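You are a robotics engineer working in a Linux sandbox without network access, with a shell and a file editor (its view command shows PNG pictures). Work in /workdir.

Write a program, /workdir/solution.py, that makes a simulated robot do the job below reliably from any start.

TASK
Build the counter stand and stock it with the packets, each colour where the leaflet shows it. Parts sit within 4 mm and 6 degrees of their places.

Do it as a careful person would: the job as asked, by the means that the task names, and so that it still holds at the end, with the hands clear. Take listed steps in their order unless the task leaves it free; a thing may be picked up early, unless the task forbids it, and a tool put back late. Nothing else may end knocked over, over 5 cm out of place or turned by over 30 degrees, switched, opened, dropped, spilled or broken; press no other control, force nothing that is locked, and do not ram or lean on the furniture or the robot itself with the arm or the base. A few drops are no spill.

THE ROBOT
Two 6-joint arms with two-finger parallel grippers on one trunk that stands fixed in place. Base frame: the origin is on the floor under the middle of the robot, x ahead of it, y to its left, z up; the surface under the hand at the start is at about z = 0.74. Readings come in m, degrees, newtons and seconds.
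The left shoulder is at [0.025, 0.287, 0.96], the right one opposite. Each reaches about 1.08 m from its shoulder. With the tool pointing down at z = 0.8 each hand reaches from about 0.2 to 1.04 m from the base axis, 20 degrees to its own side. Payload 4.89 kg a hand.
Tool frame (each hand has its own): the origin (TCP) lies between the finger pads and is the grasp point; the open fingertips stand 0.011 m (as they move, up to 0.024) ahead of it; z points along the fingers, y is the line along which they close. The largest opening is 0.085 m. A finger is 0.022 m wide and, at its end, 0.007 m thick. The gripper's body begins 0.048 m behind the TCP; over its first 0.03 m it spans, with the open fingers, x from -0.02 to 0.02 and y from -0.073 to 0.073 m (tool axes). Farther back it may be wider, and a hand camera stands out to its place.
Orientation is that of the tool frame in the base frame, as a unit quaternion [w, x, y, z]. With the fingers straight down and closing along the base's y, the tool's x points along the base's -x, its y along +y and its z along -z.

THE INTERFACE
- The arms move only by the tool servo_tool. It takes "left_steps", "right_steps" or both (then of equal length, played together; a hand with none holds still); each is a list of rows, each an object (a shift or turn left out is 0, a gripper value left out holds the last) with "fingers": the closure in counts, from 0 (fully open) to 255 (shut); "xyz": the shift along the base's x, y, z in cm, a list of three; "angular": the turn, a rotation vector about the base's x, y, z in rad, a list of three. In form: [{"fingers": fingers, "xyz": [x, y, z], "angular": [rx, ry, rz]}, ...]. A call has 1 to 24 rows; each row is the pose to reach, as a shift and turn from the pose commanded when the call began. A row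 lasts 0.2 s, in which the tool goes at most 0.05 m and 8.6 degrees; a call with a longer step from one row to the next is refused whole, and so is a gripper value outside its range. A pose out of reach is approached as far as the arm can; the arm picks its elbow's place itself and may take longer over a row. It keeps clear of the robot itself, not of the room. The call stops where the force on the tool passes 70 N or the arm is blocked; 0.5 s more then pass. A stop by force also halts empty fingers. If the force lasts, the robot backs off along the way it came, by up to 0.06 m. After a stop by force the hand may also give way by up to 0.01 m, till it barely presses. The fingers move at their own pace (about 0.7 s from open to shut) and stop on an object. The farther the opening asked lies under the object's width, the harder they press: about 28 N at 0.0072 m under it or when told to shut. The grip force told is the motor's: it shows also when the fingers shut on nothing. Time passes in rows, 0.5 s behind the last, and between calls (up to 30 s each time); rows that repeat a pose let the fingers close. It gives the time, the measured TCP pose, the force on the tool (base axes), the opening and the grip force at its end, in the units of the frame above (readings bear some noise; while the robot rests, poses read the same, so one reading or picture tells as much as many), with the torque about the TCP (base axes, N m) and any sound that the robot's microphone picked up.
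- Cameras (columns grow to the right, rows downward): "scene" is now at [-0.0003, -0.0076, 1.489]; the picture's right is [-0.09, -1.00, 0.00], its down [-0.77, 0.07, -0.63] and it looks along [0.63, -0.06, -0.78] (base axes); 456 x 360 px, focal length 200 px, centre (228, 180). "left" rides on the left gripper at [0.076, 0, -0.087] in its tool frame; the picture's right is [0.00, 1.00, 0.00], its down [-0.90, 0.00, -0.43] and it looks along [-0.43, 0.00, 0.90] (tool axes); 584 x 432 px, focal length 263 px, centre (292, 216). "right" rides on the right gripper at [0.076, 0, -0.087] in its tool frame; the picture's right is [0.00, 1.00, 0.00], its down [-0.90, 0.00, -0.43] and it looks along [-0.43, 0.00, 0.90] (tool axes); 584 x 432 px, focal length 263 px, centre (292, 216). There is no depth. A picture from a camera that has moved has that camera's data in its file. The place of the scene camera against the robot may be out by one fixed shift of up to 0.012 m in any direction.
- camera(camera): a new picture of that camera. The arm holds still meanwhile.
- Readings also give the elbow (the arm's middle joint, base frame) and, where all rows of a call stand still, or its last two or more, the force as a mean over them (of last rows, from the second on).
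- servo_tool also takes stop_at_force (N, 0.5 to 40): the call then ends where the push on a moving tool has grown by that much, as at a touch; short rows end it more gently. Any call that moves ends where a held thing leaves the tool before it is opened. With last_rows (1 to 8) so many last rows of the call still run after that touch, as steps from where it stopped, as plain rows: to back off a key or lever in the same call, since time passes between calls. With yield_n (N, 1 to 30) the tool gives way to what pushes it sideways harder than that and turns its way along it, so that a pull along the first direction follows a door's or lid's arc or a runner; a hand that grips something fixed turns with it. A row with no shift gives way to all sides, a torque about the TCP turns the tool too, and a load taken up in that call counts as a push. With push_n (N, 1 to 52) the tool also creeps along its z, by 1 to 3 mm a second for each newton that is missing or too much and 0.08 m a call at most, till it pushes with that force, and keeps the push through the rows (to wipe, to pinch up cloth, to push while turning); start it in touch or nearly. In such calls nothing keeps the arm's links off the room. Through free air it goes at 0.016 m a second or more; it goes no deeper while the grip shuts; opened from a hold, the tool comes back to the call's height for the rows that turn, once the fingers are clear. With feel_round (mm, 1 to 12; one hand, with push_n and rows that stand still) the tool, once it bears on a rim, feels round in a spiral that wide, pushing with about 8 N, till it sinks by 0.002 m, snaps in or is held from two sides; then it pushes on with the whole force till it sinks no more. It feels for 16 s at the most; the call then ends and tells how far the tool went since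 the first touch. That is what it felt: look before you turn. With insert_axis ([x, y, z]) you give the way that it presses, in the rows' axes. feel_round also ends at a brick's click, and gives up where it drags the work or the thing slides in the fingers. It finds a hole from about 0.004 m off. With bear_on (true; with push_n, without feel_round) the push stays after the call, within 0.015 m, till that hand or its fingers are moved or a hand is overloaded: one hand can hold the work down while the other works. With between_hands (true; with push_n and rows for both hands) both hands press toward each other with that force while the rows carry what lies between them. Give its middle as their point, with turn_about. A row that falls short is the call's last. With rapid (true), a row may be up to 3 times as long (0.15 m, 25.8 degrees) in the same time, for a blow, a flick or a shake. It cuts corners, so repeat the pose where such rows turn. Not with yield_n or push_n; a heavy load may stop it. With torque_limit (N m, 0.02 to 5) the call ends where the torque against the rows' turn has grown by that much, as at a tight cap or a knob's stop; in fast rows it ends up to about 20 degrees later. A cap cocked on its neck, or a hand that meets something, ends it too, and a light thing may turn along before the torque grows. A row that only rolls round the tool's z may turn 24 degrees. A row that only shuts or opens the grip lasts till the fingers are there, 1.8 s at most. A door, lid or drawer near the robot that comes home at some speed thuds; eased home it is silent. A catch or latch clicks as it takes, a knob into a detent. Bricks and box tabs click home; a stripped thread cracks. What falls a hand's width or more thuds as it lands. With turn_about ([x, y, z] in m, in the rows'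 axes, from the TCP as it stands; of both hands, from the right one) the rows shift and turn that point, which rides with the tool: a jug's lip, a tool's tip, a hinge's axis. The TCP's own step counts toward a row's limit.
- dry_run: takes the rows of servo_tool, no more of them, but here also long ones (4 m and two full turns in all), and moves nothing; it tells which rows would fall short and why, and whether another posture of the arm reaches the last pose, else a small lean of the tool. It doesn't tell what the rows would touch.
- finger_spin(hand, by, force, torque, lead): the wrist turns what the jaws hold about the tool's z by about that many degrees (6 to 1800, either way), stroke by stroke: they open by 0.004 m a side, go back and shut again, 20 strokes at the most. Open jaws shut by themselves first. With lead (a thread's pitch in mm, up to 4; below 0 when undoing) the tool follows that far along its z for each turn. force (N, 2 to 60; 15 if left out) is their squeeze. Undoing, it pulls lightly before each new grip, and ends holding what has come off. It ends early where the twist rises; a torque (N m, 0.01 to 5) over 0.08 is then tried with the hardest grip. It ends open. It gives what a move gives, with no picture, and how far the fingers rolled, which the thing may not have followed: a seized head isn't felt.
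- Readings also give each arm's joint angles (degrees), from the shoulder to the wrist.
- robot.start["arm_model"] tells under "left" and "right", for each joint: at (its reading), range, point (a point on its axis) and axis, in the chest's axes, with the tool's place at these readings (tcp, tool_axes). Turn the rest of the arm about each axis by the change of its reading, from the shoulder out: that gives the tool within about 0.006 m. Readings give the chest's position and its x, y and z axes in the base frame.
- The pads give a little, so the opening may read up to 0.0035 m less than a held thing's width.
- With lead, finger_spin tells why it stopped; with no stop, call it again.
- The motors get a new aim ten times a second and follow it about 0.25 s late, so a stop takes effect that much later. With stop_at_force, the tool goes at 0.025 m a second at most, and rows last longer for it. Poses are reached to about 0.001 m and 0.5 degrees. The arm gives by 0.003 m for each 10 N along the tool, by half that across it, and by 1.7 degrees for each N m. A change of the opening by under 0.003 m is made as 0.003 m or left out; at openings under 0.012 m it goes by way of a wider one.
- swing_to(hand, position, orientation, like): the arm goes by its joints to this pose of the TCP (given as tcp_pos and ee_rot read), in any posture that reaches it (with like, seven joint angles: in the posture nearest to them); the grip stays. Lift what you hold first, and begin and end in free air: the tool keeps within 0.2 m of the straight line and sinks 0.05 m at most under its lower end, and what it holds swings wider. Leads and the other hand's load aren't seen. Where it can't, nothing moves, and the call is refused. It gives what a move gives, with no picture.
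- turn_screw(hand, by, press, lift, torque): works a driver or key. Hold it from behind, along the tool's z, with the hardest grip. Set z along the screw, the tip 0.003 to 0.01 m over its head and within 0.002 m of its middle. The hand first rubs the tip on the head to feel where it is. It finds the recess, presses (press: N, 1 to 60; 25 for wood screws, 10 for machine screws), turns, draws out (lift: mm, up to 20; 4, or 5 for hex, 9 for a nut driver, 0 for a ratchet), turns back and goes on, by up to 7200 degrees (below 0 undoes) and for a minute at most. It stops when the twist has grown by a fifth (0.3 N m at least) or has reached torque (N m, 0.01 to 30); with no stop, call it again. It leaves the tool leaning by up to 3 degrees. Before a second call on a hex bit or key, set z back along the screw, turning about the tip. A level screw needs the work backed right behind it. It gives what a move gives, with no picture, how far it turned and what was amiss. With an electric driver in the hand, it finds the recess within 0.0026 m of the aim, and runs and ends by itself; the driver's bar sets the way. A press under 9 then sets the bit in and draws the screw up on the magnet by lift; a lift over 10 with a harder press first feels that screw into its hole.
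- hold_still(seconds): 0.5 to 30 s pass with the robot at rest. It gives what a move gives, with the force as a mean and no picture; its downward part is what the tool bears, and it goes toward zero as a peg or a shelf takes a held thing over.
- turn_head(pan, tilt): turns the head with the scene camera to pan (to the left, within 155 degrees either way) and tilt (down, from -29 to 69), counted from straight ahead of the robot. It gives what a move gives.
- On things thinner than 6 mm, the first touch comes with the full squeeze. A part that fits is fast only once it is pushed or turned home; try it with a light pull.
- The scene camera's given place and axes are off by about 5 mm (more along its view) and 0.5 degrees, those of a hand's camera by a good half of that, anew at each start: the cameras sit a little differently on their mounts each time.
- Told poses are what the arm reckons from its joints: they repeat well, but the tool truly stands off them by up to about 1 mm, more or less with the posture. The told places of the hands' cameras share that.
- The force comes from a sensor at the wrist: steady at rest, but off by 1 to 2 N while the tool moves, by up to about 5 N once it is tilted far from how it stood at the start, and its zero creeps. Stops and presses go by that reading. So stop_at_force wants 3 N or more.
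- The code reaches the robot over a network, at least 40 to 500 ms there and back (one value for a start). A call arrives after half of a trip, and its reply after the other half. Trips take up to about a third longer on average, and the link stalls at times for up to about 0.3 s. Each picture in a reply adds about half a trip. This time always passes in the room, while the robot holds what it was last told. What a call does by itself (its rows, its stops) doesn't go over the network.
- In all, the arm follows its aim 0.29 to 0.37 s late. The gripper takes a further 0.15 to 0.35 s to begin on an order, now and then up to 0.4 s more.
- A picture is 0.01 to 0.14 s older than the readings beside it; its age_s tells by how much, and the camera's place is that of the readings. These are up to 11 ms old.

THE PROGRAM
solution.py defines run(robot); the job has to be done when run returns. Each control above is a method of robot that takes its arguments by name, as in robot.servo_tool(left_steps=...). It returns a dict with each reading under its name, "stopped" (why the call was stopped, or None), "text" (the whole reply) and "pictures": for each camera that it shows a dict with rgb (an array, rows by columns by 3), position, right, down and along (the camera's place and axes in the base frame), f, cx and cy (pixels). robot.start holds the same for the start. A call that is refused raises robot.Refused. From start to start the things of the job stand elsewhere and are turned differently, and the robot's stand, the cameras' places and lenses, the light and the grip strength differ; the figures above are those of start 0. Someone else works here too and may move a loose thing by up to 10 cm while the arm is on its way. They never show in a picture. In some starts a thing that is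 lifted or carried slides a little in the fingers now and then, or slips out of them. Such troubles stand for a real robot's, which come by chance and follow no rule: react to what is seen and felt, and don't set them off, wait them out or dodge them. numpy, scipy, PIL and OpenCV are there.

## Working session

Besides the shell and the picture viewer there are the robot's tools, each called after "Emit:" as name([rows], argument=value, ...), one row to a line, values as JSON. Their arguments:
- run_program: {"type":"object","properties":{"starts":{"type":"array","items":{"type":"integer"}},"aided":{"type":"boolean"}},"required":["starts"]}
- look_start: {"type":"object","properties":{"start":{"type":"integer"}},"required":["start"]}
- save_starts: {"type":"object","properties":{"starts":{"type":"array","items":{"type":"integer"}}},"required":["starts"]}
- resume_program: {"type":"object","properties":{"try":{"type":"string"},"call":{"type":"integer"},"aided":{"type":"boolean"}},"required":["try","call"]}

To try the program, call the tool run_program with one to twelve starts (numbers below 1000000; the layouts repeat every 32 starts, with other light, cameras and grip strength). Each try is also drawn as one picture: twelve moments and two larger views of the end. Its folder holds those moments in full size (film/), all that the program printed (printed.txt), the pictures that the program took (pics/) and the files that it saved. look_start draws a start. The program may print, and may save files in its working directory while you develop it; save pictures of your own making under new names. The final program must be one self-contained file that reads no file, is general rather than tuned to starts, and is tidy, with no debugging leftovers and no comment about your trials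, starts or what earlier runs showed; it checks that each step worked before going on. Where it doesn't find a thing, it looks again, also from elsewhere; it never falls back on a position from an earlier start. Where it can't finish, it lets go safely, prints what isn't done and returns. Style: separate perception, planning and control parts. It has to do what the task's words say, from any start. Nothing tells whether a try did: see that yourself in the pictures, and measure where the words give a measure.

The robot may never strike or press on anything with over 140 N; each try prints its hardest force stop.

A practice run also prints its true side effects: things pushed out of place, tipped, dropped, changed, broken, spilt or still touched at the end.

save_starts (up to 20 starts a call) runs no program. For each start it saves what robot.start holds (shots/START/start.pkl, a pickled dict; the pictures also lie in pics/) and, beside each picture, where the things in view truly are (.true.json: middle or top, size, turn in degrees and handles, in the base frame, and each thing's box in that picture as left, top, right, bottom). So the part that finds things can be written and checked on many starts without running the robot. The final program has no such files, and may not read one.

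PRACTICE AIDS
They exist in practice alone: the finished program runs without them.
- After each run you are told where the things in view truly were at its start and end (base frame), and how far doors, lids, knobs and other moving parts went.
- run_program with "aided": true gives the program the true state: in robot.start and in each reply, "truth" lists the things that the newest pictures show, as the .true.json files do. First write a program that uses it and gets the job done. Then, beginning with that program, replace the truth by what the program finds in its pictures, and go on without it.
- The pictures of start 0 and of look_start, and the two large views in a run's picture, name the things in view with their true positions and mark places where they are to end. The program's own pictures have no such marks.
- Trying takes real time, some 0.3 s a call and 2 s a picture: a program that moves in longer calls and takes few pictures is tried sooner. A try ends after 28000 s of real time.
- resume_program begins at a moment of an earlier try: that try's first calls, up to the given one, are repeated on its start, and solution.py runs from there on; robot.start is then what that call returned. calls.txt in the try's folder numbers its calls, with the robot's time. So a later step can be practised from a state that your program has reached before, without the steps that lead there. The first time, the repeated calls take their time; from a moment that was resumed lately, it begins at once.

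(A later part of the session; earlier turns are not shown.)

```bash
cd /workdir/dev; cat p7_hand.py p8_crew.py p9_a_survey.py
```

```text
# =====================================================================================
# Control, first part: the hands.
# =====================================================================================

class Setback(Exception):
    """A step did not work out."""


class OutOfReach(Setback):
    """An arm did not get to where it was sent."""


def counts_for(opening):
    return int(np.clip(round(255 * (1 - opening / 0.085)), 0, 255))


class Hand:
    """One arm with its gripper and camera."""

    def __init__(self, robot, name, readings):
        self.robot, self.name, self.readings = robot, name, readings
        self.side = 1 if name == "left" else -1
        self.arm = Arm(readings["arm_model"][name], readings["chest position"])
        self.camera = Camera(name)
        self.aim = self.pose
        self.load, self.least_width = None, None

    @property
    def pose(self):
        w, x, y, z = self.readings[self.name + "_ee_rot"]
        pose = shift(*self.readings[self.name + "_tcp_pos"])
        pose[:3, :3] = Rotation.from_quat([x, y, z, w]).as_matrix()
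        return pose

    @property
    def opening(self):
        return self.readings[self.name + "_width"]

    def play(self, poses, fingers=None, **options):
        """Runs one row for each pose; tells why the call stopped, or None."""
        rows = []
        for pose in poses:
            spin = Rotation.from_matrix(pose[:3, :3] @ self.aim[:3, :3].T).as_rotvec()
            rows.append({"xyz": (100 * (pose[:3, 3] - self.aim[:3, 3])).tolist(), "angular": spin.tolist()})
            if fingers is not None:
                rows[-1]["fingers"] = fingers
        try:
            reply = self.robot.servo_tool(**{self.name + "_steps": rows}, **options)
        except self.robot.Refused as refusal:
            raise Setback(f"the {self.name} hand refused a move: {refusal}") from refusal
        self.readings.update(reply)
        distance, angle = gap(self.pose, poses[-1])
        short = "out of reach" in reply["text"] or distance > 0.02 or angle > 5
        self.aim = self.pose if reply["stopped"] or short or "push_n" in options else poses[-1]
        if self.load is not None and self.opening < self.least_width:
            body = self.give_up()
            body.lost = True
            raise Setback(f"the {body.shape.name} slipped out of the {self.name} hand")
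        if short and not reply["stopped"] and distance > 0.003:
            raise OutOfReach(f"the {self.name} hand fell short by {distance / MM:.0f} mm")
        return reply["stopped"]

    def take_up(self, body, least_width):
        """Counts the body as held for as long as the fingers stay that far apart."""
        body.pose, body.holder = inverse(self.aim) @ body.pose, self.name
        self.load, self.least_width = body, least_width

    def give_up(self):
        body, self.load = self.load, None
        body.free({self.name: self.pose})
        return body

    def way(self, targets, pace):
        """Row poses through the targets, easing out of and into each."""
        def shares(distance, angle):
            count = max(1, int(np.ceil(1.25 * max(distance / pace, angle / 8.0))))
            steps = np.arange(1, count + 1) / count
            return steps - 0.22 * np.sin(2 * np.pi * steps) / (2 * np.pi)

        starts = [self.aim] + list(targets[:-1])
        return [pose for start, end in zip(starts, targets) for pose in self.arm.line(start, end, shares)]

    def go(self, *targets, pace=0.045, fingers=None):
        """Moves through free air, and makes sure that the hand arrives."""
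        poses = self.way(targets, pace) + [targets[-1]]
        for part in np.array_split(np.array(poses), int(np.ceil(len(poses) / 22))):
            stopped = self.play(part, fingers)
            if stopped:
                raise Setback(f"the {self.name} hand {stopped}")
        distance, angle = gap(self.pose, targets[-1])
        if distance > 0.004 or angle > 2:
            self.aim = self.pose
            raise OutOfReach(f"the {self.name} hand fell short by {distance / MM:.0f} mm")
        self.aim = self.aim @ twist(0.4 * untwist(inverse(self.aim) @ self.pose))

    def feel_down(self, goal, heights, force, way=UP):
        """Lowers the tool through these heights over the goal; tells whether it met that force."""
        poses = np.array([moved(goal, *height * way) for height in heights])
        return any(self.play(part, stop_at_force=force) for part in np.array_split(poses, (len(poses) + 23) // 24))

    def set_opening(self, opening):
        self.play([self.aim], counts_for(opening))


# =====================================================================================
# Control, second part: both hands among the things on the table.
# =====================================================================================

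OPEN = 0.085


class Scene:
    """What is known of the things on the table."""

    def __init__(self):
        self.corner = self.base = self.leaflet = self.packet_tray = None
        self.fixtures, self.loose, self.mounted = [], [], {}

    @property
    def area(self):
        return np.array([self.corner + 0.03, self.corner + TABLE_SIZE - 0.03])

    def things(self, *but):
        return [body for body in (self.base, *self.mounted.values(), *self.loose)
                if body is not None and not body.lost and body not in but]

    def bodies(self, *but):
        return self.things(*but) + self.fixtures

    def stand(self):
        """The base and what is mounted on it, with how far each may be from where it was last seen."""
        play = {SIDE: sigmas(0.3, 0.3, 0.2, 0.7, 0.1, 0.2), SHELF: sigmas(0.4, 0.4, 0.3, 0.1, 0.2, 0.2),
                POST: sigmas(0.3, 0.3, 0.3, 0.7, 0.7), HEADER: sigmas(1, 1, 0.3, 0.1, 0.7, 0.4)}
        return {self.base: sigmas(2, 2, 1, 0.15, 0.15, 0.5)} | {
            body: play.get(body.shape, sigmas(0.5, 0.5, 0.5)) for body in self.mounted.values()}

    def mount(self, place, body, pose):
        self.loose.remove(body)
        self.mounted[place], body.parent, body.pose = body, self.base, pose

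    def unmount(self, place):
        body = self.mounted.pop(place)
        body.free()
        self.loose.append(body)
        return body

    def target(self, place, seat):
        """Where on the base the part is to sit, given how the parts that carry it truly stand."""
        if not place.supports:
            return seat
        pins = [np.array([place.pose[0, 3], support.pose[1, 3], place.pose[2, 3] + place.depth])
                for support in place.supports]
        poses = [self.mounted[support].pose for support in place.supports]
        right, left = (apply(pose @ inverse(support.seat_like(pose)), pin)
                       for support, pose, pin in zip(place.supports, poses, pins))
        offset = (right + left - sum(pins)) / 2
        return moved(seat, *offset[:2]) @ turn("z", np.degrees(np.arctan2(right[0] - left[0], left[1] - right[1])))

    def sits(self, place):
        """Whether the last fit showed the thing in its place."""
        body = self.mounted[place]
        return place.holds(body.pose) and body.matched > 0.5

    def astray(self, place):
        """Whether the last fit showed that the thing is no longer in its place."""
        body = self.mounted[place]
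        if any(place in other.supports for other in self.mounted):
            return False
        return body.seen > 60 and (body.matched < 0.25 or body.matched > 0.6 and not place.holds(body.pose))

    def on_stand(self, body):
        """Whether a loose body lies over the base."""
        skin = apply(inverse(self.base.pose) @ body.pose, body.shape.skin)
        return (np.abs(skin[:, :2]) < BASE.bounds[1, :2]).all(1).mean() > 0.2

    def settle(self, body):
        """Sets a body that lies about level on the table or in a tray exactly so; lifts any other out of its support."""
        up, middle, skin = body.pose[2, :3], body.shape.middle, body.shape.skin
        level = body.pose @ shift(*middle) @ twist(np.r_[0, 0, 0, np.cross(np.round(up), up)]) @ shift(*-middle)
        trays = [tray for tray in self.fixtures if tray.shape in (PARTS_TRAY, PACKET_TRAY)]
        in_tray = any((np.abs(apply(inverse(tray.pose), body.centre)) < tray.shape.bounds[1])[:2].all() for tray in trays)
        rise = (TRAY_FLOOR if in_tray else TABLE) - apply(level, skin)[:, 2].min()
        if np.abs(up).max() > np.cos(np.radians(3)) and abs(rise) < 0.004:
            body.pose = moved(level, z=rise)
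        else:
            space, poses = Space(self.bodies(body)), [moved(body.pose, z=z * MM) for z in range(5)]
            body.pose = next((pose for pose in poses if space.room_for(apply(pose, skin)) > -MM / 2), body.pose)

    def resting_places(self, body):
        """Poses in which the body could rest on free table top, the nearest to the base's front first."""
        others = Space([other for other in self.bodies(body) if other.shape is not ROOM], {})
        radius = np.linalg.norm(body.shape.bounds[1] - body.shape.middle) + 0.03
        spots = lattice(self.corner + (radius, 0.25), self.corner + TABLE_SIZE - 0.2, 0.03)
        front = apply(self.base.pose, (-0.25, 0, 0))[:2]
        taken = []
        for spot in sorted(spots, key=lambda spot: np.linalg.norm(spot - front)):
            apart = all(np.linalg.norm(spot - other) > 0.15 for other in taken)
            if len(taken) < 3 and apart and others.clearance(np.array([[*spot, TABLE + 0.005, radius]])) > 0:
                taken.append(spot)
                for rest, yaw in product(RESTS[body.shape], range(0, 360, 45)):
                    yield upright(*spot, TABLE, yaw) @ rest


class Crew:
    """Moves the hands without touching anything, and looks with them."""

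    def __init__(self, robot, scene):
        self.robot, self.scene = robot, scene
        readings = dict(robot.start)
        self.hands = [Hand(robot, name, readings) for name in ("left", "right")]

    def other(self, hand):
        return self.hands[hand is self.hands[0]]

    def hand_of(self, arm):
        return next(hand for hand in self.hands if hand.arm is arm)

    def nearest(self, point):
        """The empty hand whose shoulder is nearest to the point."""
        return min((hand for hand in self.hands if hand.load is None),
                   key=lambda hand: np.linalg.norm(hand.arm.shoulder - point))

    @property
    def tools(self):
        return {hand.name: hand.pose for hand in self.hands}

    def space(self, hand, coming=()):
        """What the hand has to keep clear of: things, and the other arm as it is and in its coming poses."""
        other = self.other(hand)
        arm = [other.arm.spheres(pose, other.opening) for pose in (other.pose, *coming)]
        return Space(self.scene.bodies(hand.load), self.tools, arm)

    def try_travel(self, hand, goal, opening=None):
        """Brings the hand to the goal, with this opening if one is given; tells whether it could."""
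        mover, space = Mover(hand.arm, hand.opening if opening is None else opening, hand.load), self.space(hand)
        route = space.clearance(mover.spheres(goal)) > 0.002 and mover.route(space, hand.aim, goal)
        if not route:
            return False
        try:
            hand.go(*route, fingers=None if opening is None else counts_for(opening))
        except OutOfReach:
            return False
        return True

    def travel(self, hand, goal, opening=None):
        """Brings the hand to the goal, sending the other one aside if it is in the way."""
        if self.try_travel(hand, goal, opening):
            return
        self.park(self.other(hand))
        if not self.try_travel(hand, goal, opening):
            self.park(hand)
            if not self.try_travel(hand, goal, opening):
                raise Setback(f"no clear way for the {hand.name} hand")

    def park(self, hand):
        """Takes the hand out to its own side; with a load, no farther than the table goes."""
        right, left = self.scene.corner[1] + np.array([0.24, TABLE_SIZE[1] - 0.2])
        y = max(-0.52, right) if hand.side < 0 else 0.56 if hand.load is None else left
        for x, z in ((0.44, 1.04), (0.5, 1.1)):
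            if self.try_travel(hand, shift(x, y, z) @ DOWN):
                return

    def withdraw(self, hand):
        """Lifts the hand until it and its load are clear of things."""
        mover, space = Mover(hand.arm, hand.opening, hand.load), Space(self.scene.bodies(hand.load), self.tools)
        tools = [moved(hand.aim, z=z) for z in np.arange(0, 0.13, 0.01)]
        tools = tools[:1] + [tool for tool in tools[1:] if hand.arm.reaches(tool, 0.004)]
        goal = next((tool for tool in tools if space.clearance(mover.spheres(tool)) > 0.006), tools[-1])
        if goal is not tools[0]:
            hand.go(goal, pace=0.012)

    def look(self, hand):
        other = self.other(hand)
        picture = self.robot.camera(camera=hand.name)["pictures"][hand.name]
        return View(hand.camera, picture, self.tools, hand.opening, other.arm.spheres(other.pose, other.opening))

    def face(self, hand, points, distance, heading, slant, period=360, coming=(), earlier=()):
        """Brings the empty hand's camera to see the points about as wished, and not as the earlier views did.

        Tells whether it could.
        """
        def new(tool):
            rays = unit(np.array([(tool @ MOUNT)[:3, 3], *(view.pose[:3, 3] for view in earlier)]) - points.mean(0))
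            return (rays[1:] @ rays[0] < np.cos(np.radians(18))).all()

        options = viewpoints(Mover(hand.arm, OPEN), self.space(hand, coming), points, distance, heading, slant, period)
        return any(self.try_travel(hand, tool, OPEN) for tool in islice(filter(new, options), 5))

    def inspect(self, points, distance, wishes, hand=None):
        """Pictures of the points, one for each wished heading and slant, with the other hand aside."""
        hand, views = hand or self.nearest(points.mean(0)), []
        other = self.other(hand)
        if np.linalg.norm((other.pose[:3, 3] - points.mean(0))[:2]) < distance + 0.2:
            self.park(other)
        for heading, slant in wishes:
            if self.face(hand, points, distance, heading, slant, earlier=views):
                views.append(self.look(hand))
        return views


# =====================================================================================
# The job, first part: getting to know the table, and looking for things again.
# =====================================================================================

LOOKOUTS = [(1, 0.37, 1.02), (-1, 0.48, 0.52), (-1, 0.35, 0.33), (-1, 0.2, 0.34), (1, 0.48, 0.82)]
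MORE_LOOKOUTS = [(1, 0.22, 0.9), (1, 0.25, 0.66), (1, 0.5, 1.08), (-1, 0.5, 0.3), (-1, 0.3, 0.6)]


class Survey:
    """Finds the table and the things on it, learns how the hands' cameras sit, and reads the leaflet."""

    def __init__(self, crew):
        self.crew, self.scene = crew, crew.scene
        self.views, self.close_ups, self.spare = [], [], list(MORE_LOOKOUTS)

    def carry_out(self):
        scene = self.scene
        scene.corner = self.table_corner()
        room = [Body(ROOM, shift(*scene.corner, TABLE)), Body(TRUNK, shift())]
        scene.fixtures = room + [Body(UNKNOWN, room[0].pose)]
        self.views = self.look_out(LOOKOUTS)
        scene.base, = self.find(BASE, 1, TABLE)
        self.calibrate()
        for shape, count in ((SHELF, 2), (SIDE, 2), (HEADER, 1), (POST, 2)):
            scene.loose += sorted(self.find(shape, count, TRAY_FLOOR), key=lambda body: body.pose[1, 3])
        for _ in range(2):
            self.furnish(room)
            fit({body: sigmas(2, 2, 0.3, 0.05, 0.05, 1.5) for body in scene.loose}, self.views, scene.bodies())
        self.furnish(room)
        for shape in PACKETS:
            found = self.find(shape, 3, TRAY_FLOOR)
            scene.loose += found + [Body(shape, scene.packet_tray.pose, lost=True) for _ in range(3 - len(found))]

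    def furnish(self, room):
        """Stands the parts upright, and sets their holders, their trays and the leaflet around them."""
        scene = self.scene
        for body in scene.loose:
            yaw = np.degrees(np.arctan2(body.pose[1, 0], body.pose[0, 0]))
            body.pose = upright(*body.centre[:2], TRAY_FLOOR, wrap(yaw, body.shape.period or 360))
        side, header = (moved(next(body.pose for body in scene.loose if body.shape is shape), z=TABLE - TRAY_FLOOR)
                        for shape in (SIDE, HEADER))
        scene.packet_tray = Body(PACKET_TRAY, header @ shift(-0.13))
        scene.leaflet = Body(LEAFLET, shift(*header[:3, 3]) @ shift(0.035, -0.04) @ turn("y", 26))
        scene.fixtures = room + [scene.packet_tray, scene.leaflet, Body(PARTS_TRAY, side @ shift(0.058, -0.082))]
        scene.fixtures += [Body(HOLDERS[body.shape], body.pose) for body in scene.loose if body.shape in HOLDERS]

    def table_corner(self):
        robot, camera = self.crew.robot, Camera("scene")
        corner = find_table(View(camera, robot.start["pictures"]["scene"]))
        for tilt in (55, 45):
            if corner is None:
                robot.turn_head(pan=0, tilt=tilt)
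                corner = find_table(View(camera, robot.camera(camera="scene")["pictures"]["scene"]))
        if corner is None:
            raise Setback("the table was not found")
        return corner

    def look_out(self, lookouts):
        """Pictures from high above the table, each by the hand of a side at a place from the table's corner."""
        views, corner = [], self.scene.corner
        for side, x, y in lookouts:
            hand = self.crew.hands[side < 0]
            if hand.load is None:
                self.crew.travel(hand, shift(min(corner[0] + x, 0.72), corner[1] + y, 1.07) @ DOWN, OPEN)
                views.append(self.crew.look(hand))
        return views

    def find(self, shape, count, floor):
        """That many bodies that stand on the floor, with more pictures if need be. Packets may be left for later."""
        scene = self.scene
        while True:
            if shape in PACKETS:
                covers = [body for body in scene.things() if body.shape not in PACKETS] + [scene.leaflet]
                found = find_packets(shape, self.views, [floor], scene.area, covers=covers)[:count]
            else:
                guesses = upright_guesses(shape, self.views, floor, scene.area, 4 + 3 * count)
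                found = find_parts(shape, guesses, sigmas(5, 5, 2, 1, 1, 4), self.views, count, scene.things())
            if len(found) == count or shape in PACKETS and not self.spare:
                return found
            if not self.spare:
                raise Setback(f"a {shape.name} was not found")
            self.views += self.look_out([self.spare.pop(0)])

    def calibrate(self):
        """Fits the cameras' errors to pictures of the base, which stands level on the table."""
        base = self.scene.base
        base.pose = upright(*base.pose[:2, 3], TABLE, yaw_of(base.pose))
        for hand in self.crew.hands:
            wishes = [(hand.side * heading, slant) for heading, slant in ((45, 10), (-35, 45), (-110, 20))]
            self.views += self.crew.inspect(base.centre[None], 0.32, wishes, hand)
        fit({base: sigmas(5, 5, 0.7, 0.1, 0.1, 1)}, self.views, reaches=(8, 6, 5, 4, 3, 3, 2),
            cameras=[hand.camera for hand in self.crew.hands])
        if base.matched < 0.6:
            raise Setback("the pictures of the base don't agree")

    def read_leaflet(self):
        """The places of the packets."""
        leaflet = self.scene.leaflet
        panel = apply(leaflet.pose @ LEAFLET_FACE, lattice(np.array([0.12, 0.03, 0.004]), [0.19, 0.1, 0.004], 0.04))
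        for distance, *wish in ((0.28, -15, 40), (0.24, -35, 45), (0.34, 0, 50), (0.28, -30, 25)):
            for view in self.crew.inspect(panel, distance, [wish]):
                rows = read_panel(view, leaflet)
                if rows is not None:
                    return pockets(rows)
        raise Setback("the leaflet could not be read")

    def examine(self, body):
        """Measures from close by how the body lies; tells whether it is there, and else counts it as lost."""
        body.lost = False
        body.lost = not (self.examine_packet(body) if body.shape in PACKETS else self.examine_part(body))
        return not body.lost

    def examine_part(self, body):
        skin, others = apply(body.pose, body.shape.skin), self.scene.bodies(body)
        heading, apart = (broad_side(skin), 20) if body.shape.tint is CRIMSON else (0, 40)
        fallen = lean_of(body.pose) > 10
        wishes = [(heading + apart, 38), (heading - apart, 38)] + [(heading, 0)] * fallen
        views = self.close_ups = self.crew.inspect(skin[::len(skin) // 20], 0.26, wishes)
        fit_widely(body, sigmas(4, 4, 3, 1.5, 1.5, 1.5), views, others)
        if body.matched < 0.5:
            return False
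        if fallen:
            body.pose = right_way_round(body, sigmas(4, 4, 4, 1, 1, 1), views, others).pose
        if fallen and body.shape is POST:
            body.pose = body.pose @ turn("z", np.degrees(np.arctan2(-body.pose[2, 0], body.pose[2, 1])))
        self.scene.settle(body)
        fit({body: play_at_rest(body)}, views, others)
        return True

    def examine_packet(self, body):
        views = self.close_ups = self.crew.inspect(body.centre[None], 0.18, [(0, 35), (0, 0)])
        floors = body.centre[2] - FILM_HEIGHT + np.arange(-0.006, 0.007, 0.003)
        others = [other for other in self.scene.things(body) if other.shape in PACKETS]
        found = views and find_packets(body.shape, views, floors, around(body.centre, 0.02), others)
        if not found:
            return False
        body.pose = found[0].pose @ turn("z", yaw_of(body.pose))
        fit_packet(body, views)
        body.pose = body.pose @ turn("z", film_yaw(body, views))
        self.scene.settle(body)
        return body.matched > 0.62

    def seek(self, body):
        """Finds a lost body again, around its last place or else all over the table; tells whether it did."""
        last, spot = body.pose, np.r_[np.clip(body.centre[:2], *self.scene.area), TABLE + 0.04]
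        views = self.crew.inspect(spot[None], 0.34, [(70, 35), (0, 35), (-70, 35), (0, 0)])
        area = np.clip(around(spot, 0.27), *self.scene.area)
        for lookouts in ((), LOOKOUTS + MORE_LOOKOUTS):
            views += self.look_out(lookouts)
            for likely in self.identify(body.shape, views, self.scene.area if lookouts else area) if views else ():
                body.pose = likely.pose
                self.scene.settle(body)
                if self.examine(body):
                    return True
        body.pose = last
        return False

    def identify(self, shape, views, area):
        """The likeliest bodies of the shape, other than the known ones, that the views show in the area."""
        scene, known = self.scene, self.scene.things()
        if shape in PACKETS:
            covers = [body for body in known if body.shape.tint is CRIMSON] + [scene.leaflet]
            found = find_packets(shape, views, TABLE + np.arange(0.002, 0.12, 0.006), area, known, covers)[:20]
            for body in found:
                fit({body: sigmas(3, 3, 4, 15, 15)}, views, scene.bodies(), sway=ROUGH / 3)
            return sorted((body for body in found if body.matched > 0.5), key=lambda body: -body.merit)[:3]
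        if shape is BASE:
            guesses = upright_guesses(shape, views, TABLE, area, 6)
            return find_parts(shape, guesses, sigmas(5, 5, 1, 0.2, 0.2, 4), views, 1, (), scene.fixtures)
        holders = [body for body in scene.fixtures if body.shape in HOLDERS.values()]
        covers = [body for body in known if body.shape.tint is shape.tint] + holders * (shape is POST)
        guesses = tumbled_guesses(shape, views, area, covers + [scene.leaflet], 10)
        return find_parts(shape, guesses, sigmas(5, 5, 5, 4, 4, 4), views, 3, known + holders, scene.fixtures)

    def check_stand(self):
        """Looks the stand over from both sides, and fits all of it to what shows."""
        middle = apply(self.scene.base.pose, [[0.01, 0, 0.07]])
        views = [view for hand in self.crew.hands if hand.load is None
                 for view in self.crew.inspect(middle, 0.3, [(-50 * hand.side, 45), (0, 15)], hand)]
        loosened = {body: 3 * play for body, play in self.scene.stand().items()}
        fit(loosened, views, self.scene.bodies(), sway=ROUGH / 3)
```

```bash
cd /workdir/dev; cat p9_b_handle.py
```

```text
# =====================================================================================
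# The job, second part: building the stand.
# =====================================================================================

TRIES_IN_A_ROW, MOST_TRIES = 3, 9
TWO_HANDED = sigmas(1.2, 1.2, 1.2, 0.2, 0.2, 0.2)
FEELING = sorted((0.9 * MM * np.array(spot) for spot in product(range(-2, 3), repeat=2) if np.hypot(*spot) < 2.5),
                 key=np.linalg.norm)


def broad_side(skin):
    """The heading, within a half turn, of a look at the broad side of these points."""
    x, y = np.linalg.svd(skin[:, :2] - skin[:, :2].mean(0), full_matrices=False)[2][1]
    return wrap(np.degrees(np.arctan2(y, x)), 180)


class Builder:
    """Takes a part, lines it up by sight, seats it and checks it; after a setback it tries again."""

    margins, standoff = (0.002, 0.0), 0.02

    def __init__(self, crew, survey):
        self.crew, self.scene, self.survey = crew, crew.scene, survey
        self.places, self.tries, self.failed = (), Counter(), []
        self.hand, self.body, self.move = crew.hands[0], None, None
        self.origin = self.grip = self.bound_for = self.seat = None

    @property
    def vacant(self):
        return [place for place in self.places if place not in self.scene.mounted]

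    def work_through(self, places):
        """Fills the places and ends with empty hands; tells whether all of them are filled."""
        self.places = places
        while self.vacant and self.tries[place := self.next_place()] < MOST_TRIES:
            try:
                self.fill(place)
            except Setback as setback:
                print(f"{place.name}: {setback}")
                self.tries[place] += 1
                self.recover(start_over=self.tries[place] % TRIES_IN_A_ROW == 0)
        self.unload()
        return not self.vacant

    def next_place(self):
        return self.vacant[0]

    def fill(self, place):
        if self.scene.base.lost:
            self.locate(self.scene.base)
        if self.bound_for is not place:
            self.unload()
        if self.hand.load is None:
            self.clear_away(place)
            self.fetch(place)
        if self.hand.load is not None:
            self.line_up(lambda: self.scene.base.pose @ self.scene.target(place, self.seat), place.depth)
            self.set_in(self.scene.base.pose @ self.scene.target(place, self.seat), place.depth)
            self.leave(place)

    def recover(self, start_over):
        """Gets the hands clear. After a fall, or to start over, it also sees how the stand has fared."""
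        if self.move is not None and not self.move.body.lost:
            self.failed.append(self.move)
        try:
            self.crew.park(self.crew.other(self.hand))
            self.crew.withdraw(self.hand)
            fallen = self.body in self.scene.loose and self.body.lost
            if start_over:
                self.unload()
            if fallen:
                self.survey.seek(self.body)
            if fallen or start_over:
                self.review()
        except Setback as setback:
            print(f"While recovering: {setback}")

    def review(self):
        """Checks the stand, and counts what has left its place as loose again."""
        self.survey.check_stand()
        for place in list(self.scene.mounted)[::-1]:
            if self.scene.astray(place):
                body = self.scene.unmount(place)
                body.lost = body.matched < 0.6

    # Choosing and planning -------------------------------------------------------------

    def in_the_way(self, body, place):
        return not body.lost and self.scene.on_stand(body)

    def clear_away(self, place):
        """Takes what has fallen in the way, and belongs elsewhere, off the stand."""
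        for body in list(self.scene.loose):
            home = next((other for other in self.vacant if other.shape is body.shape), None)
            for _ in range(3):
                if home is not None and body.shape is not place.shape and self.in_the_way(body, place):
                    self.locate(body)
                    if self.adopt(body):
                        break
                    self.relay(body, home)

    def fetch(self, place):
        """Takes a loose thing in a grip that can bring it to the place, unless another place comes first after all."""
        self.move, body = None, self.choose(place)
        for _ in range(4):
            self.locate(body)
            if self.adopt(body) or place is not self.next_place():
                return
            move = self.plan(body, place)
            if move is not None:
                self.take(move)
                self.bound_for, self.seat = place, inverse(self.scene.base.pose) @ move.seat
                return
            self.relay(body, place)
        raise Setback(f"no grip brings the {body.shape.name} to its place")

    def choose(self, place):
        """A thing that is in the way, or that has been in hand, or else one that can go straight to the place."""
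        bodies = [body for body in self.scene.loose if body.shape is place.shape]
        known = [body for body in bodies if not body.lost]
        first = [body for body in known if self.in_the_way(body, place)]
        first += [body for body in known if body is self.body and self.tries[place] < TRIES_IN_A_ROW]
        known.sort(key=lambda body: sum(move.body is body for move in self.failed))
        return next(chain(first, (body for body in known if self.plan(body, place) is not None), known, bodies))

    def locate(self, body):
        """Measures how the body lies, and looks for it if it isn't there. A post may have rolled under a shelf."""
        while (body.lost or not self.survey.examine(body)) and not self.survey.seek(body):
            if body.shape is not POST or not self.uncover():
                raise Setback(f"the {body.shape.name} was not found")

    def uncover(self):
        """Takes the top shelf off again, if there is an empty one; tells whether there was."""
        shelves = [place for place in SHELVES if place in self.scene.mounted]
        if not shelves or any(place.shape in PACKETS for place in self.scene.mounted):
            return False
        self.relay(self.scene.unmount(shelves[-1]), shelves[-1])
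        return True

    def adopt(self, body):
        """Counts the body as mounted if it sits in a vacant place; tells whether it does."""
        pose = inverse(self.scene.base.pose) @ body.pose
        for place in self.vacant:
            if place.shape is body.shape and place.holds(pose):
                self.scene.mount(place, body, pose)
                return True
        return False

    def seats(self, place):
        return place.seats()

    def ways(self, body, grasps, seats):
        arms, space = [hand.arm for hand in self.crew.hands], Space(self.scene.bodies(body))
        for margin in self.margins:
            yield from moves(arms, body, grasps, seats, space, margin, self.failed)

    def plan(self, body, place):
        seats = [self.scene.base.pose @ seat for seat in self.seats(place)]
        return next(self.ways(body, GRASPS[body.shape], seats), None)

    def stopover(self, body, place, grasps, seats):
        """A move to one of these poses; if there is one, to a pose from which a grip leads on to the place."""
        start, tried = body.pose, {}
        for move in list(islice(self.ways(body, grasps, seats), 1500)):
            if id(move.seat) not in tried:
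                tried[id(move.seat)], body.pose = move, move.seat
                onward = self.plan(body, place)
                body.pose = start
                if onward is not None:
                    return move
        return next(iter(tried.values()), None)

    def relay(self, body, place):
        """Sets the body down on free table top or, if the fingers can't get round it, draws it along."""
        if move := self.stopover(body, place, GRASPS[body.shape], list(self.scene.resting_places(body))):
            self.take(move)
            self.set_down(move.seat)
        elif move := self.stopover(body, place, touches(body), self.slides(body, place)):
            self.drag(move)
        elif not (self.scene.on_stand(body) and self.uncover()):
            raise Setback(f"the fingers can't get at the {body.shape.name}")
        self.move, self.failed = None, []

    def slides(self, body, place):
        return slides(body, Space(self.scene.bodies(body)))

    # Taking things ---------------------------------------------------------------------

    @staticmethod
    def lose(body):
        body.lost = True
        raise Setback(f"the {body.shape.name} is not where it was")

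    def approach(self, move):
        """Brings the fingers over the body; tells the tool's pose at it, and how far above that the tool is."""
        body, grasp = move.body, move.grasp
        self.move, self.body, self.hand, self.bound_for = move, body, self.crew.hand_of(move.arm), None
        rise = headroom(apply(body.pose, body.shape.skin), body.pose @ grasp.tool, grasp.opening)
        self.crew.travel(self.hand, backed_off(body.pose @ grasp.tool, rise), grasp.opening)
        self.confirm(body, self.crew.look(self.hand))
        self.hand.go(backed_off(body.pose @ grasp.tool, rise))
        return body.pose @ grasp.tool, rise

    def confirm(self, body, view):
        """Makes sure, from right above it, that the body is still there."""
        fit({body: play_at_rest(body)}, [view], self.scene.bodies())
        if body.seen > 20 and body.matched < 0.35:
            self.lose(body)

    def take(self, move):
        tool, rise = self.approach(move)
        hand, body, grasp = self.hand, move.body, move.grasp
        if hand.feel_down(tool, [*np.linspace(rise, 0, int(rise / 0.005) + 2)[1:], 0], 5, way_out(tool)):
            if hand.pose[2, 3] - tool[2, 3] > 0.002:
                hand.go(backed_off(tool, rise), pace=0.012)
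                raise Setback(f"the fingers met something at the {body.shape.name}")
            hand.go(backed_off(hand.pose, tip_of(grasp.width) - tip_of(grasp.opening) + 0.0005))
        least_width = self.squeeze()
        if not least_width < hand.opening < grasp.width + 0.004:
            hand.set_opening(grasp.opening)
            hand.go(backed_off(tool, rise), pace=0.012)
            raise Setback(f"the fingers missed the {body.shape.name}")
        self.origin = body.pose
        hand.take_up(body, least_width)
        self.grip = body.pose
        hand.go(moved(hand.aim, z=0.04), pace=0.012)

    def squeeze(self):
        """Closes the fingers; tells the least opening that they can have with the thing between them."""
        self.hand.set_opening(0)
        return self.move.grasp.width - 0.003

    def drag(self, move):
        """Draws the body along under the shut fingertips, pressing lightly."""
        tool, rise = self.approach(move)
        hand, body = self.hand, move.body
        hand.go(moved(tool, z=0.005), pace=0.008)
        if hand.feel_down(tool, np.arange(4.5, -6, -0.5) * MM, 3):
            hand.play(hand.way([moved(hand.aim, *(move.seat - body.pose)[:3, 3])], 0.005), push_n=4)
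            body.pose = move.seat
        hand.go(moved(hand.aim, z=rise), pace=0.012)

    # Placing things --------------------------------------------------------------------

    def tool_for(self, pose):
        """The tool's pose when what it holds has this pose."""
        return pose @ inverse(self.hand.load.pose)

    def line_up(self, target, depth):
        """Brings the held thing right over the pose that target() tells, with the other hand watching."""
        hand, other, base = self.hand, self.crew.other(self.hand), self.scene.base
        body, hover = hand.load, depth + 0.009
        body.pose = self.grip
        self.measure([hand])
        self.crew.withdraw(hand)
        goal = self.tool_for(target())
        self.crew.travel(hand, moved(goal, z=hover + max(self.standoff, 0.011)))
        hand.go(moved(goal, z=hover + self.standoff), pace=0.01)
        watching = self.crew.face(other, *self.watch(apply(moved(target(), z=hover), body.shape.skin)),
                                  coming=[goal, moved(goal, z=0.09)])
        for _ in range(5):
            self.measure([hand, other] if watching else [hand])
            if base.seen > 200 and base.matched < 0.4:
                self.lose(base)
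            over = moved(self.tool_for(target()), z=hover)
            distance, angle = gap(hand.pose @ body.pose, over @ body.pose)
            hand.go(over, pace=0.005)
            if distance < 0.002 and angle < 1:
                return

    def watch(self, skin):
        """What the other hand is to see, and from where: facing the held part's broad side."""
        closing = np.degrees(np.arctan2(self.hand.pose[1, 1], self.hand.pose[0, 1]))
        heading = closing if self.hand.load.shape is POST else broad_side(skin)
        return skin[skin[:, 2] <= np.median(skin[:, 2])][::3], 0.27, heading, 55, 180

    def measure(self, hands):
        """Fits the held thing, and the stand, to what these hands see. The pads keep it to their plane."""
        body, views = self.hand.load, [self.crew.look(hand) for hand in hands]
        body.pose = twist(untwist(body.pose @ self.move.grasp.tool) * (1, 0, 1, 0, 1, 0)) @ inverse(self.move.grasp.tool)
        options = dict(reaches=(9, 7, 5, 3, 2, 2), sway=TWO_HANDED, anchor=views[0])
        fit_widely(body, play_in_grip(body), views, self.scene.bodies(), **options)
        fit({body: play_in_grip(body)} | self.scene.stand(), views, self.scene.bodies(), **options)

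    def lower(self, pose, depth):
        """Lowers the held thing toward this pose, feeling about for the way in if it lands on a rim."""
        hand, goal = self.hand, self.tool_for(pose)
        for dx, dy in FEELING:
            spot = moved(goal, dx, dy)
            if dx or dy:
                hand.play([moved(hand.aim, z=0.003), moved(spot, z=hand.aim[2, 3] - goal[2, 3] + 0.003)])
            heights = [*np.arange(hand.aim[2, 3] - goal[2, 3], depth + 0.003, -0.0025),
                       *(depth + np.arange(2, -4, -1) * MM), *np.arange(depth - 0.005, -0.003, -0.002)]
            hand.feel_down(spot, heights, 4)
            if hand.pose[2, 3] - goal[2, 3] < depth - 0.003:
                return spot
        raise Setback("it missed its seat")

    def set_in(self, pose, depth):
        """Lowers the part into its seat and presses it home."""
        hand, goal = self.hand, self.lower(pose, depth)
        hand.feel_down(goal, np.arange(hand.pose[2, 3] - goal[2, 3], -0.01, -0.0015), 18)
        if hand.pose[2, 3] - goal[2, 3] > depth / 2:
            raise Setback("it did not go home")
        hand.play([hand.pose] * 2)

    def let_go(self):
        """Opens the fingers and lifts them clear."""
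        hand, body, opening = self.hand, self.hand.give_up(), self.move.grasp.opening
        rise = headroom(apply(body.pose, body.shape.skin), hand.aim, opening)
        hand.set_opening(opening)
        hand.go(backed_off(hand.aim, rise), pace=0.02)

    def leave(self, place):
        """Lets go, and makes sure that the thing sits in its place."""
        body, pose = self.hand.load, self.scene.target(place, self.seat)
        self.let_go()
        self.scene.mount(place, body, moved(pose, z=place.pose[2, 3] - pose[2, 3]))
        views = [self.crew.look(hand) for hand in (self.hand, self.crew.other(self.hand))]
        fit(self.scene.stand() | {body: play_in_seat(body)}, views, self.scene.bodies(),
            sway=TWO_HANDED, anchor=views[0])
        if not self.scene.sits(place):
            self.survey.check_stand()
        if not self.scene.sits(place):
            self.scene.unmount(place).lost = body.matched < 0.6
            raise Setback("it does not sit right")

    def set_down(self, rest):
        """Lays the held thing down in this pose."""
        body = self.hand.load
        self.line_up(lambda: rest, 0.022)
        self.lower(rest, 0.008)
        self.let_go()
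        body.pose = rest

    def unload(self):
        """Lays what the hand holds back where it came from, or else on whatever is under it."""
        hand, body = self.hand, self.hand.load
        if body is not None:
            with suppress(Setback):
                self.set_down(self.origin)
        if hand.load is not None:
            with suppress(Setback):
                hand.feel_down(hand.aim, -np.arange(0.003, 0.4, 0.003), 4)
            if hand.load is not None:
                self.let_go()
            body.lost = True


# =====================================================================================
# The job, third part: stocking the stand.
# =====================================================================================

class Stocker(Builder):
    """Takes a packet lightly by two edges of its film, and lets it into its pocket from the walls' height."""

    margins, standoff = (0.0015,), 0.0

    def next_place(self):
        """Puts a pocket that gives trouble off until the others are filled."""
        return min(self.vacant, key=lambda place: self.tries[place] // TRIES_IN_A_ROW)

    def in_the_way(self, body, place):
        """Whether the packet lies over the pocket."""
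        return not body.lost and np.abs(self.way_home(body, place)).max() < 0.04

    def way_home(self, body, place):
        return (self.scene.base.pose @ place.pose - body.pose)[:3, 3]

    def seats(self, place):
        return [moved(seat, z=place.depth - 0.001) for seat in place.seats()]

    def slides(self, body, place):
        """A packet that hangs on the wall of its pocket is drawn into it."""
        if self.in_the_way(body, place):
            return [moved(body.pose, *self.way_home(body, place)[:2])]
        return super().slides(body, place)

    def confirm(self, body, view):
        start = body.pose
        fit({body: sigmas(3, 3, 0.1)}, [view])
        if body.seen > 20 and body.matched < 0.45 or gap(start, body.pose)[0] > 0.007:
            self.lose(body)
        body.pose = body.pose @ turn("z", film_yaw(body, self.survey.close_ups + [view]))

    def squeeze(self):
        self.hand.set_opening(0.052)
        return 0.054

    def tool_for(self, pose):
        """Allows for a slide across the fingers only: their tips have to stay above the pocket's walls."""
        held = inverse(self.move.grasp.tool)
        slide = (inverse(held) @ self.hand.load.pose)[:3, 3] * (1, 1, 0)
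        return pose @ inverse(held @ shift(*slide))

    def line_up(self, target, depth):
        super().line_up(target, 0.01)

    def watch(self, skin):
        return skin[::8], 0.3, 55 * self.hand.side, 45, 360

    def set_in(self, pose, depth):
        hand, goal = self.hand, self.tool_for(pose)
        hand.feel_down(goal, [*np.arange(hand.pose[2, 3] - goal[2, 3], 0, -0.0025)[1:], 0, 0], 3.5)
        if hand.pose[2, 3] - goal[2, 3] > 0.005:
            raise Setback("it met something above its pocket")


# =====================================================================================
# The job as a whole.
# =====================================================================================

def run(robot):
    scene = Scene()
    crew = Crew(robot, scene)
    survey = Survey(crew)
    builder, stocker = Builder(crew, survey), Stocker(crew, survey)
    stock = None
    try:
        survey.carry_out()
        for _ in range(3):
            if not builder.work_through(ASSEMBLY):
                break
            stock = stock or survey.read_leaflet()
            stocker.work_through(stock)
            stocker.review()
            if len(scene.mounted) == len(ASSEMBLY) + len(stock):
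                break
        for hand in crew.hands:
            crew.park(hand)
    except Setback as setback:
        print(f"Stopped: {setback}.")
    undone = [place.name for place in (*ASSEMBLY, *(stock or ())) if place not in scene.mounted]
    undone += [] if stock else ["packets"]
    print("Not done: " + ", ".join(undone) if undone else "The stand is built and stocked.")
```

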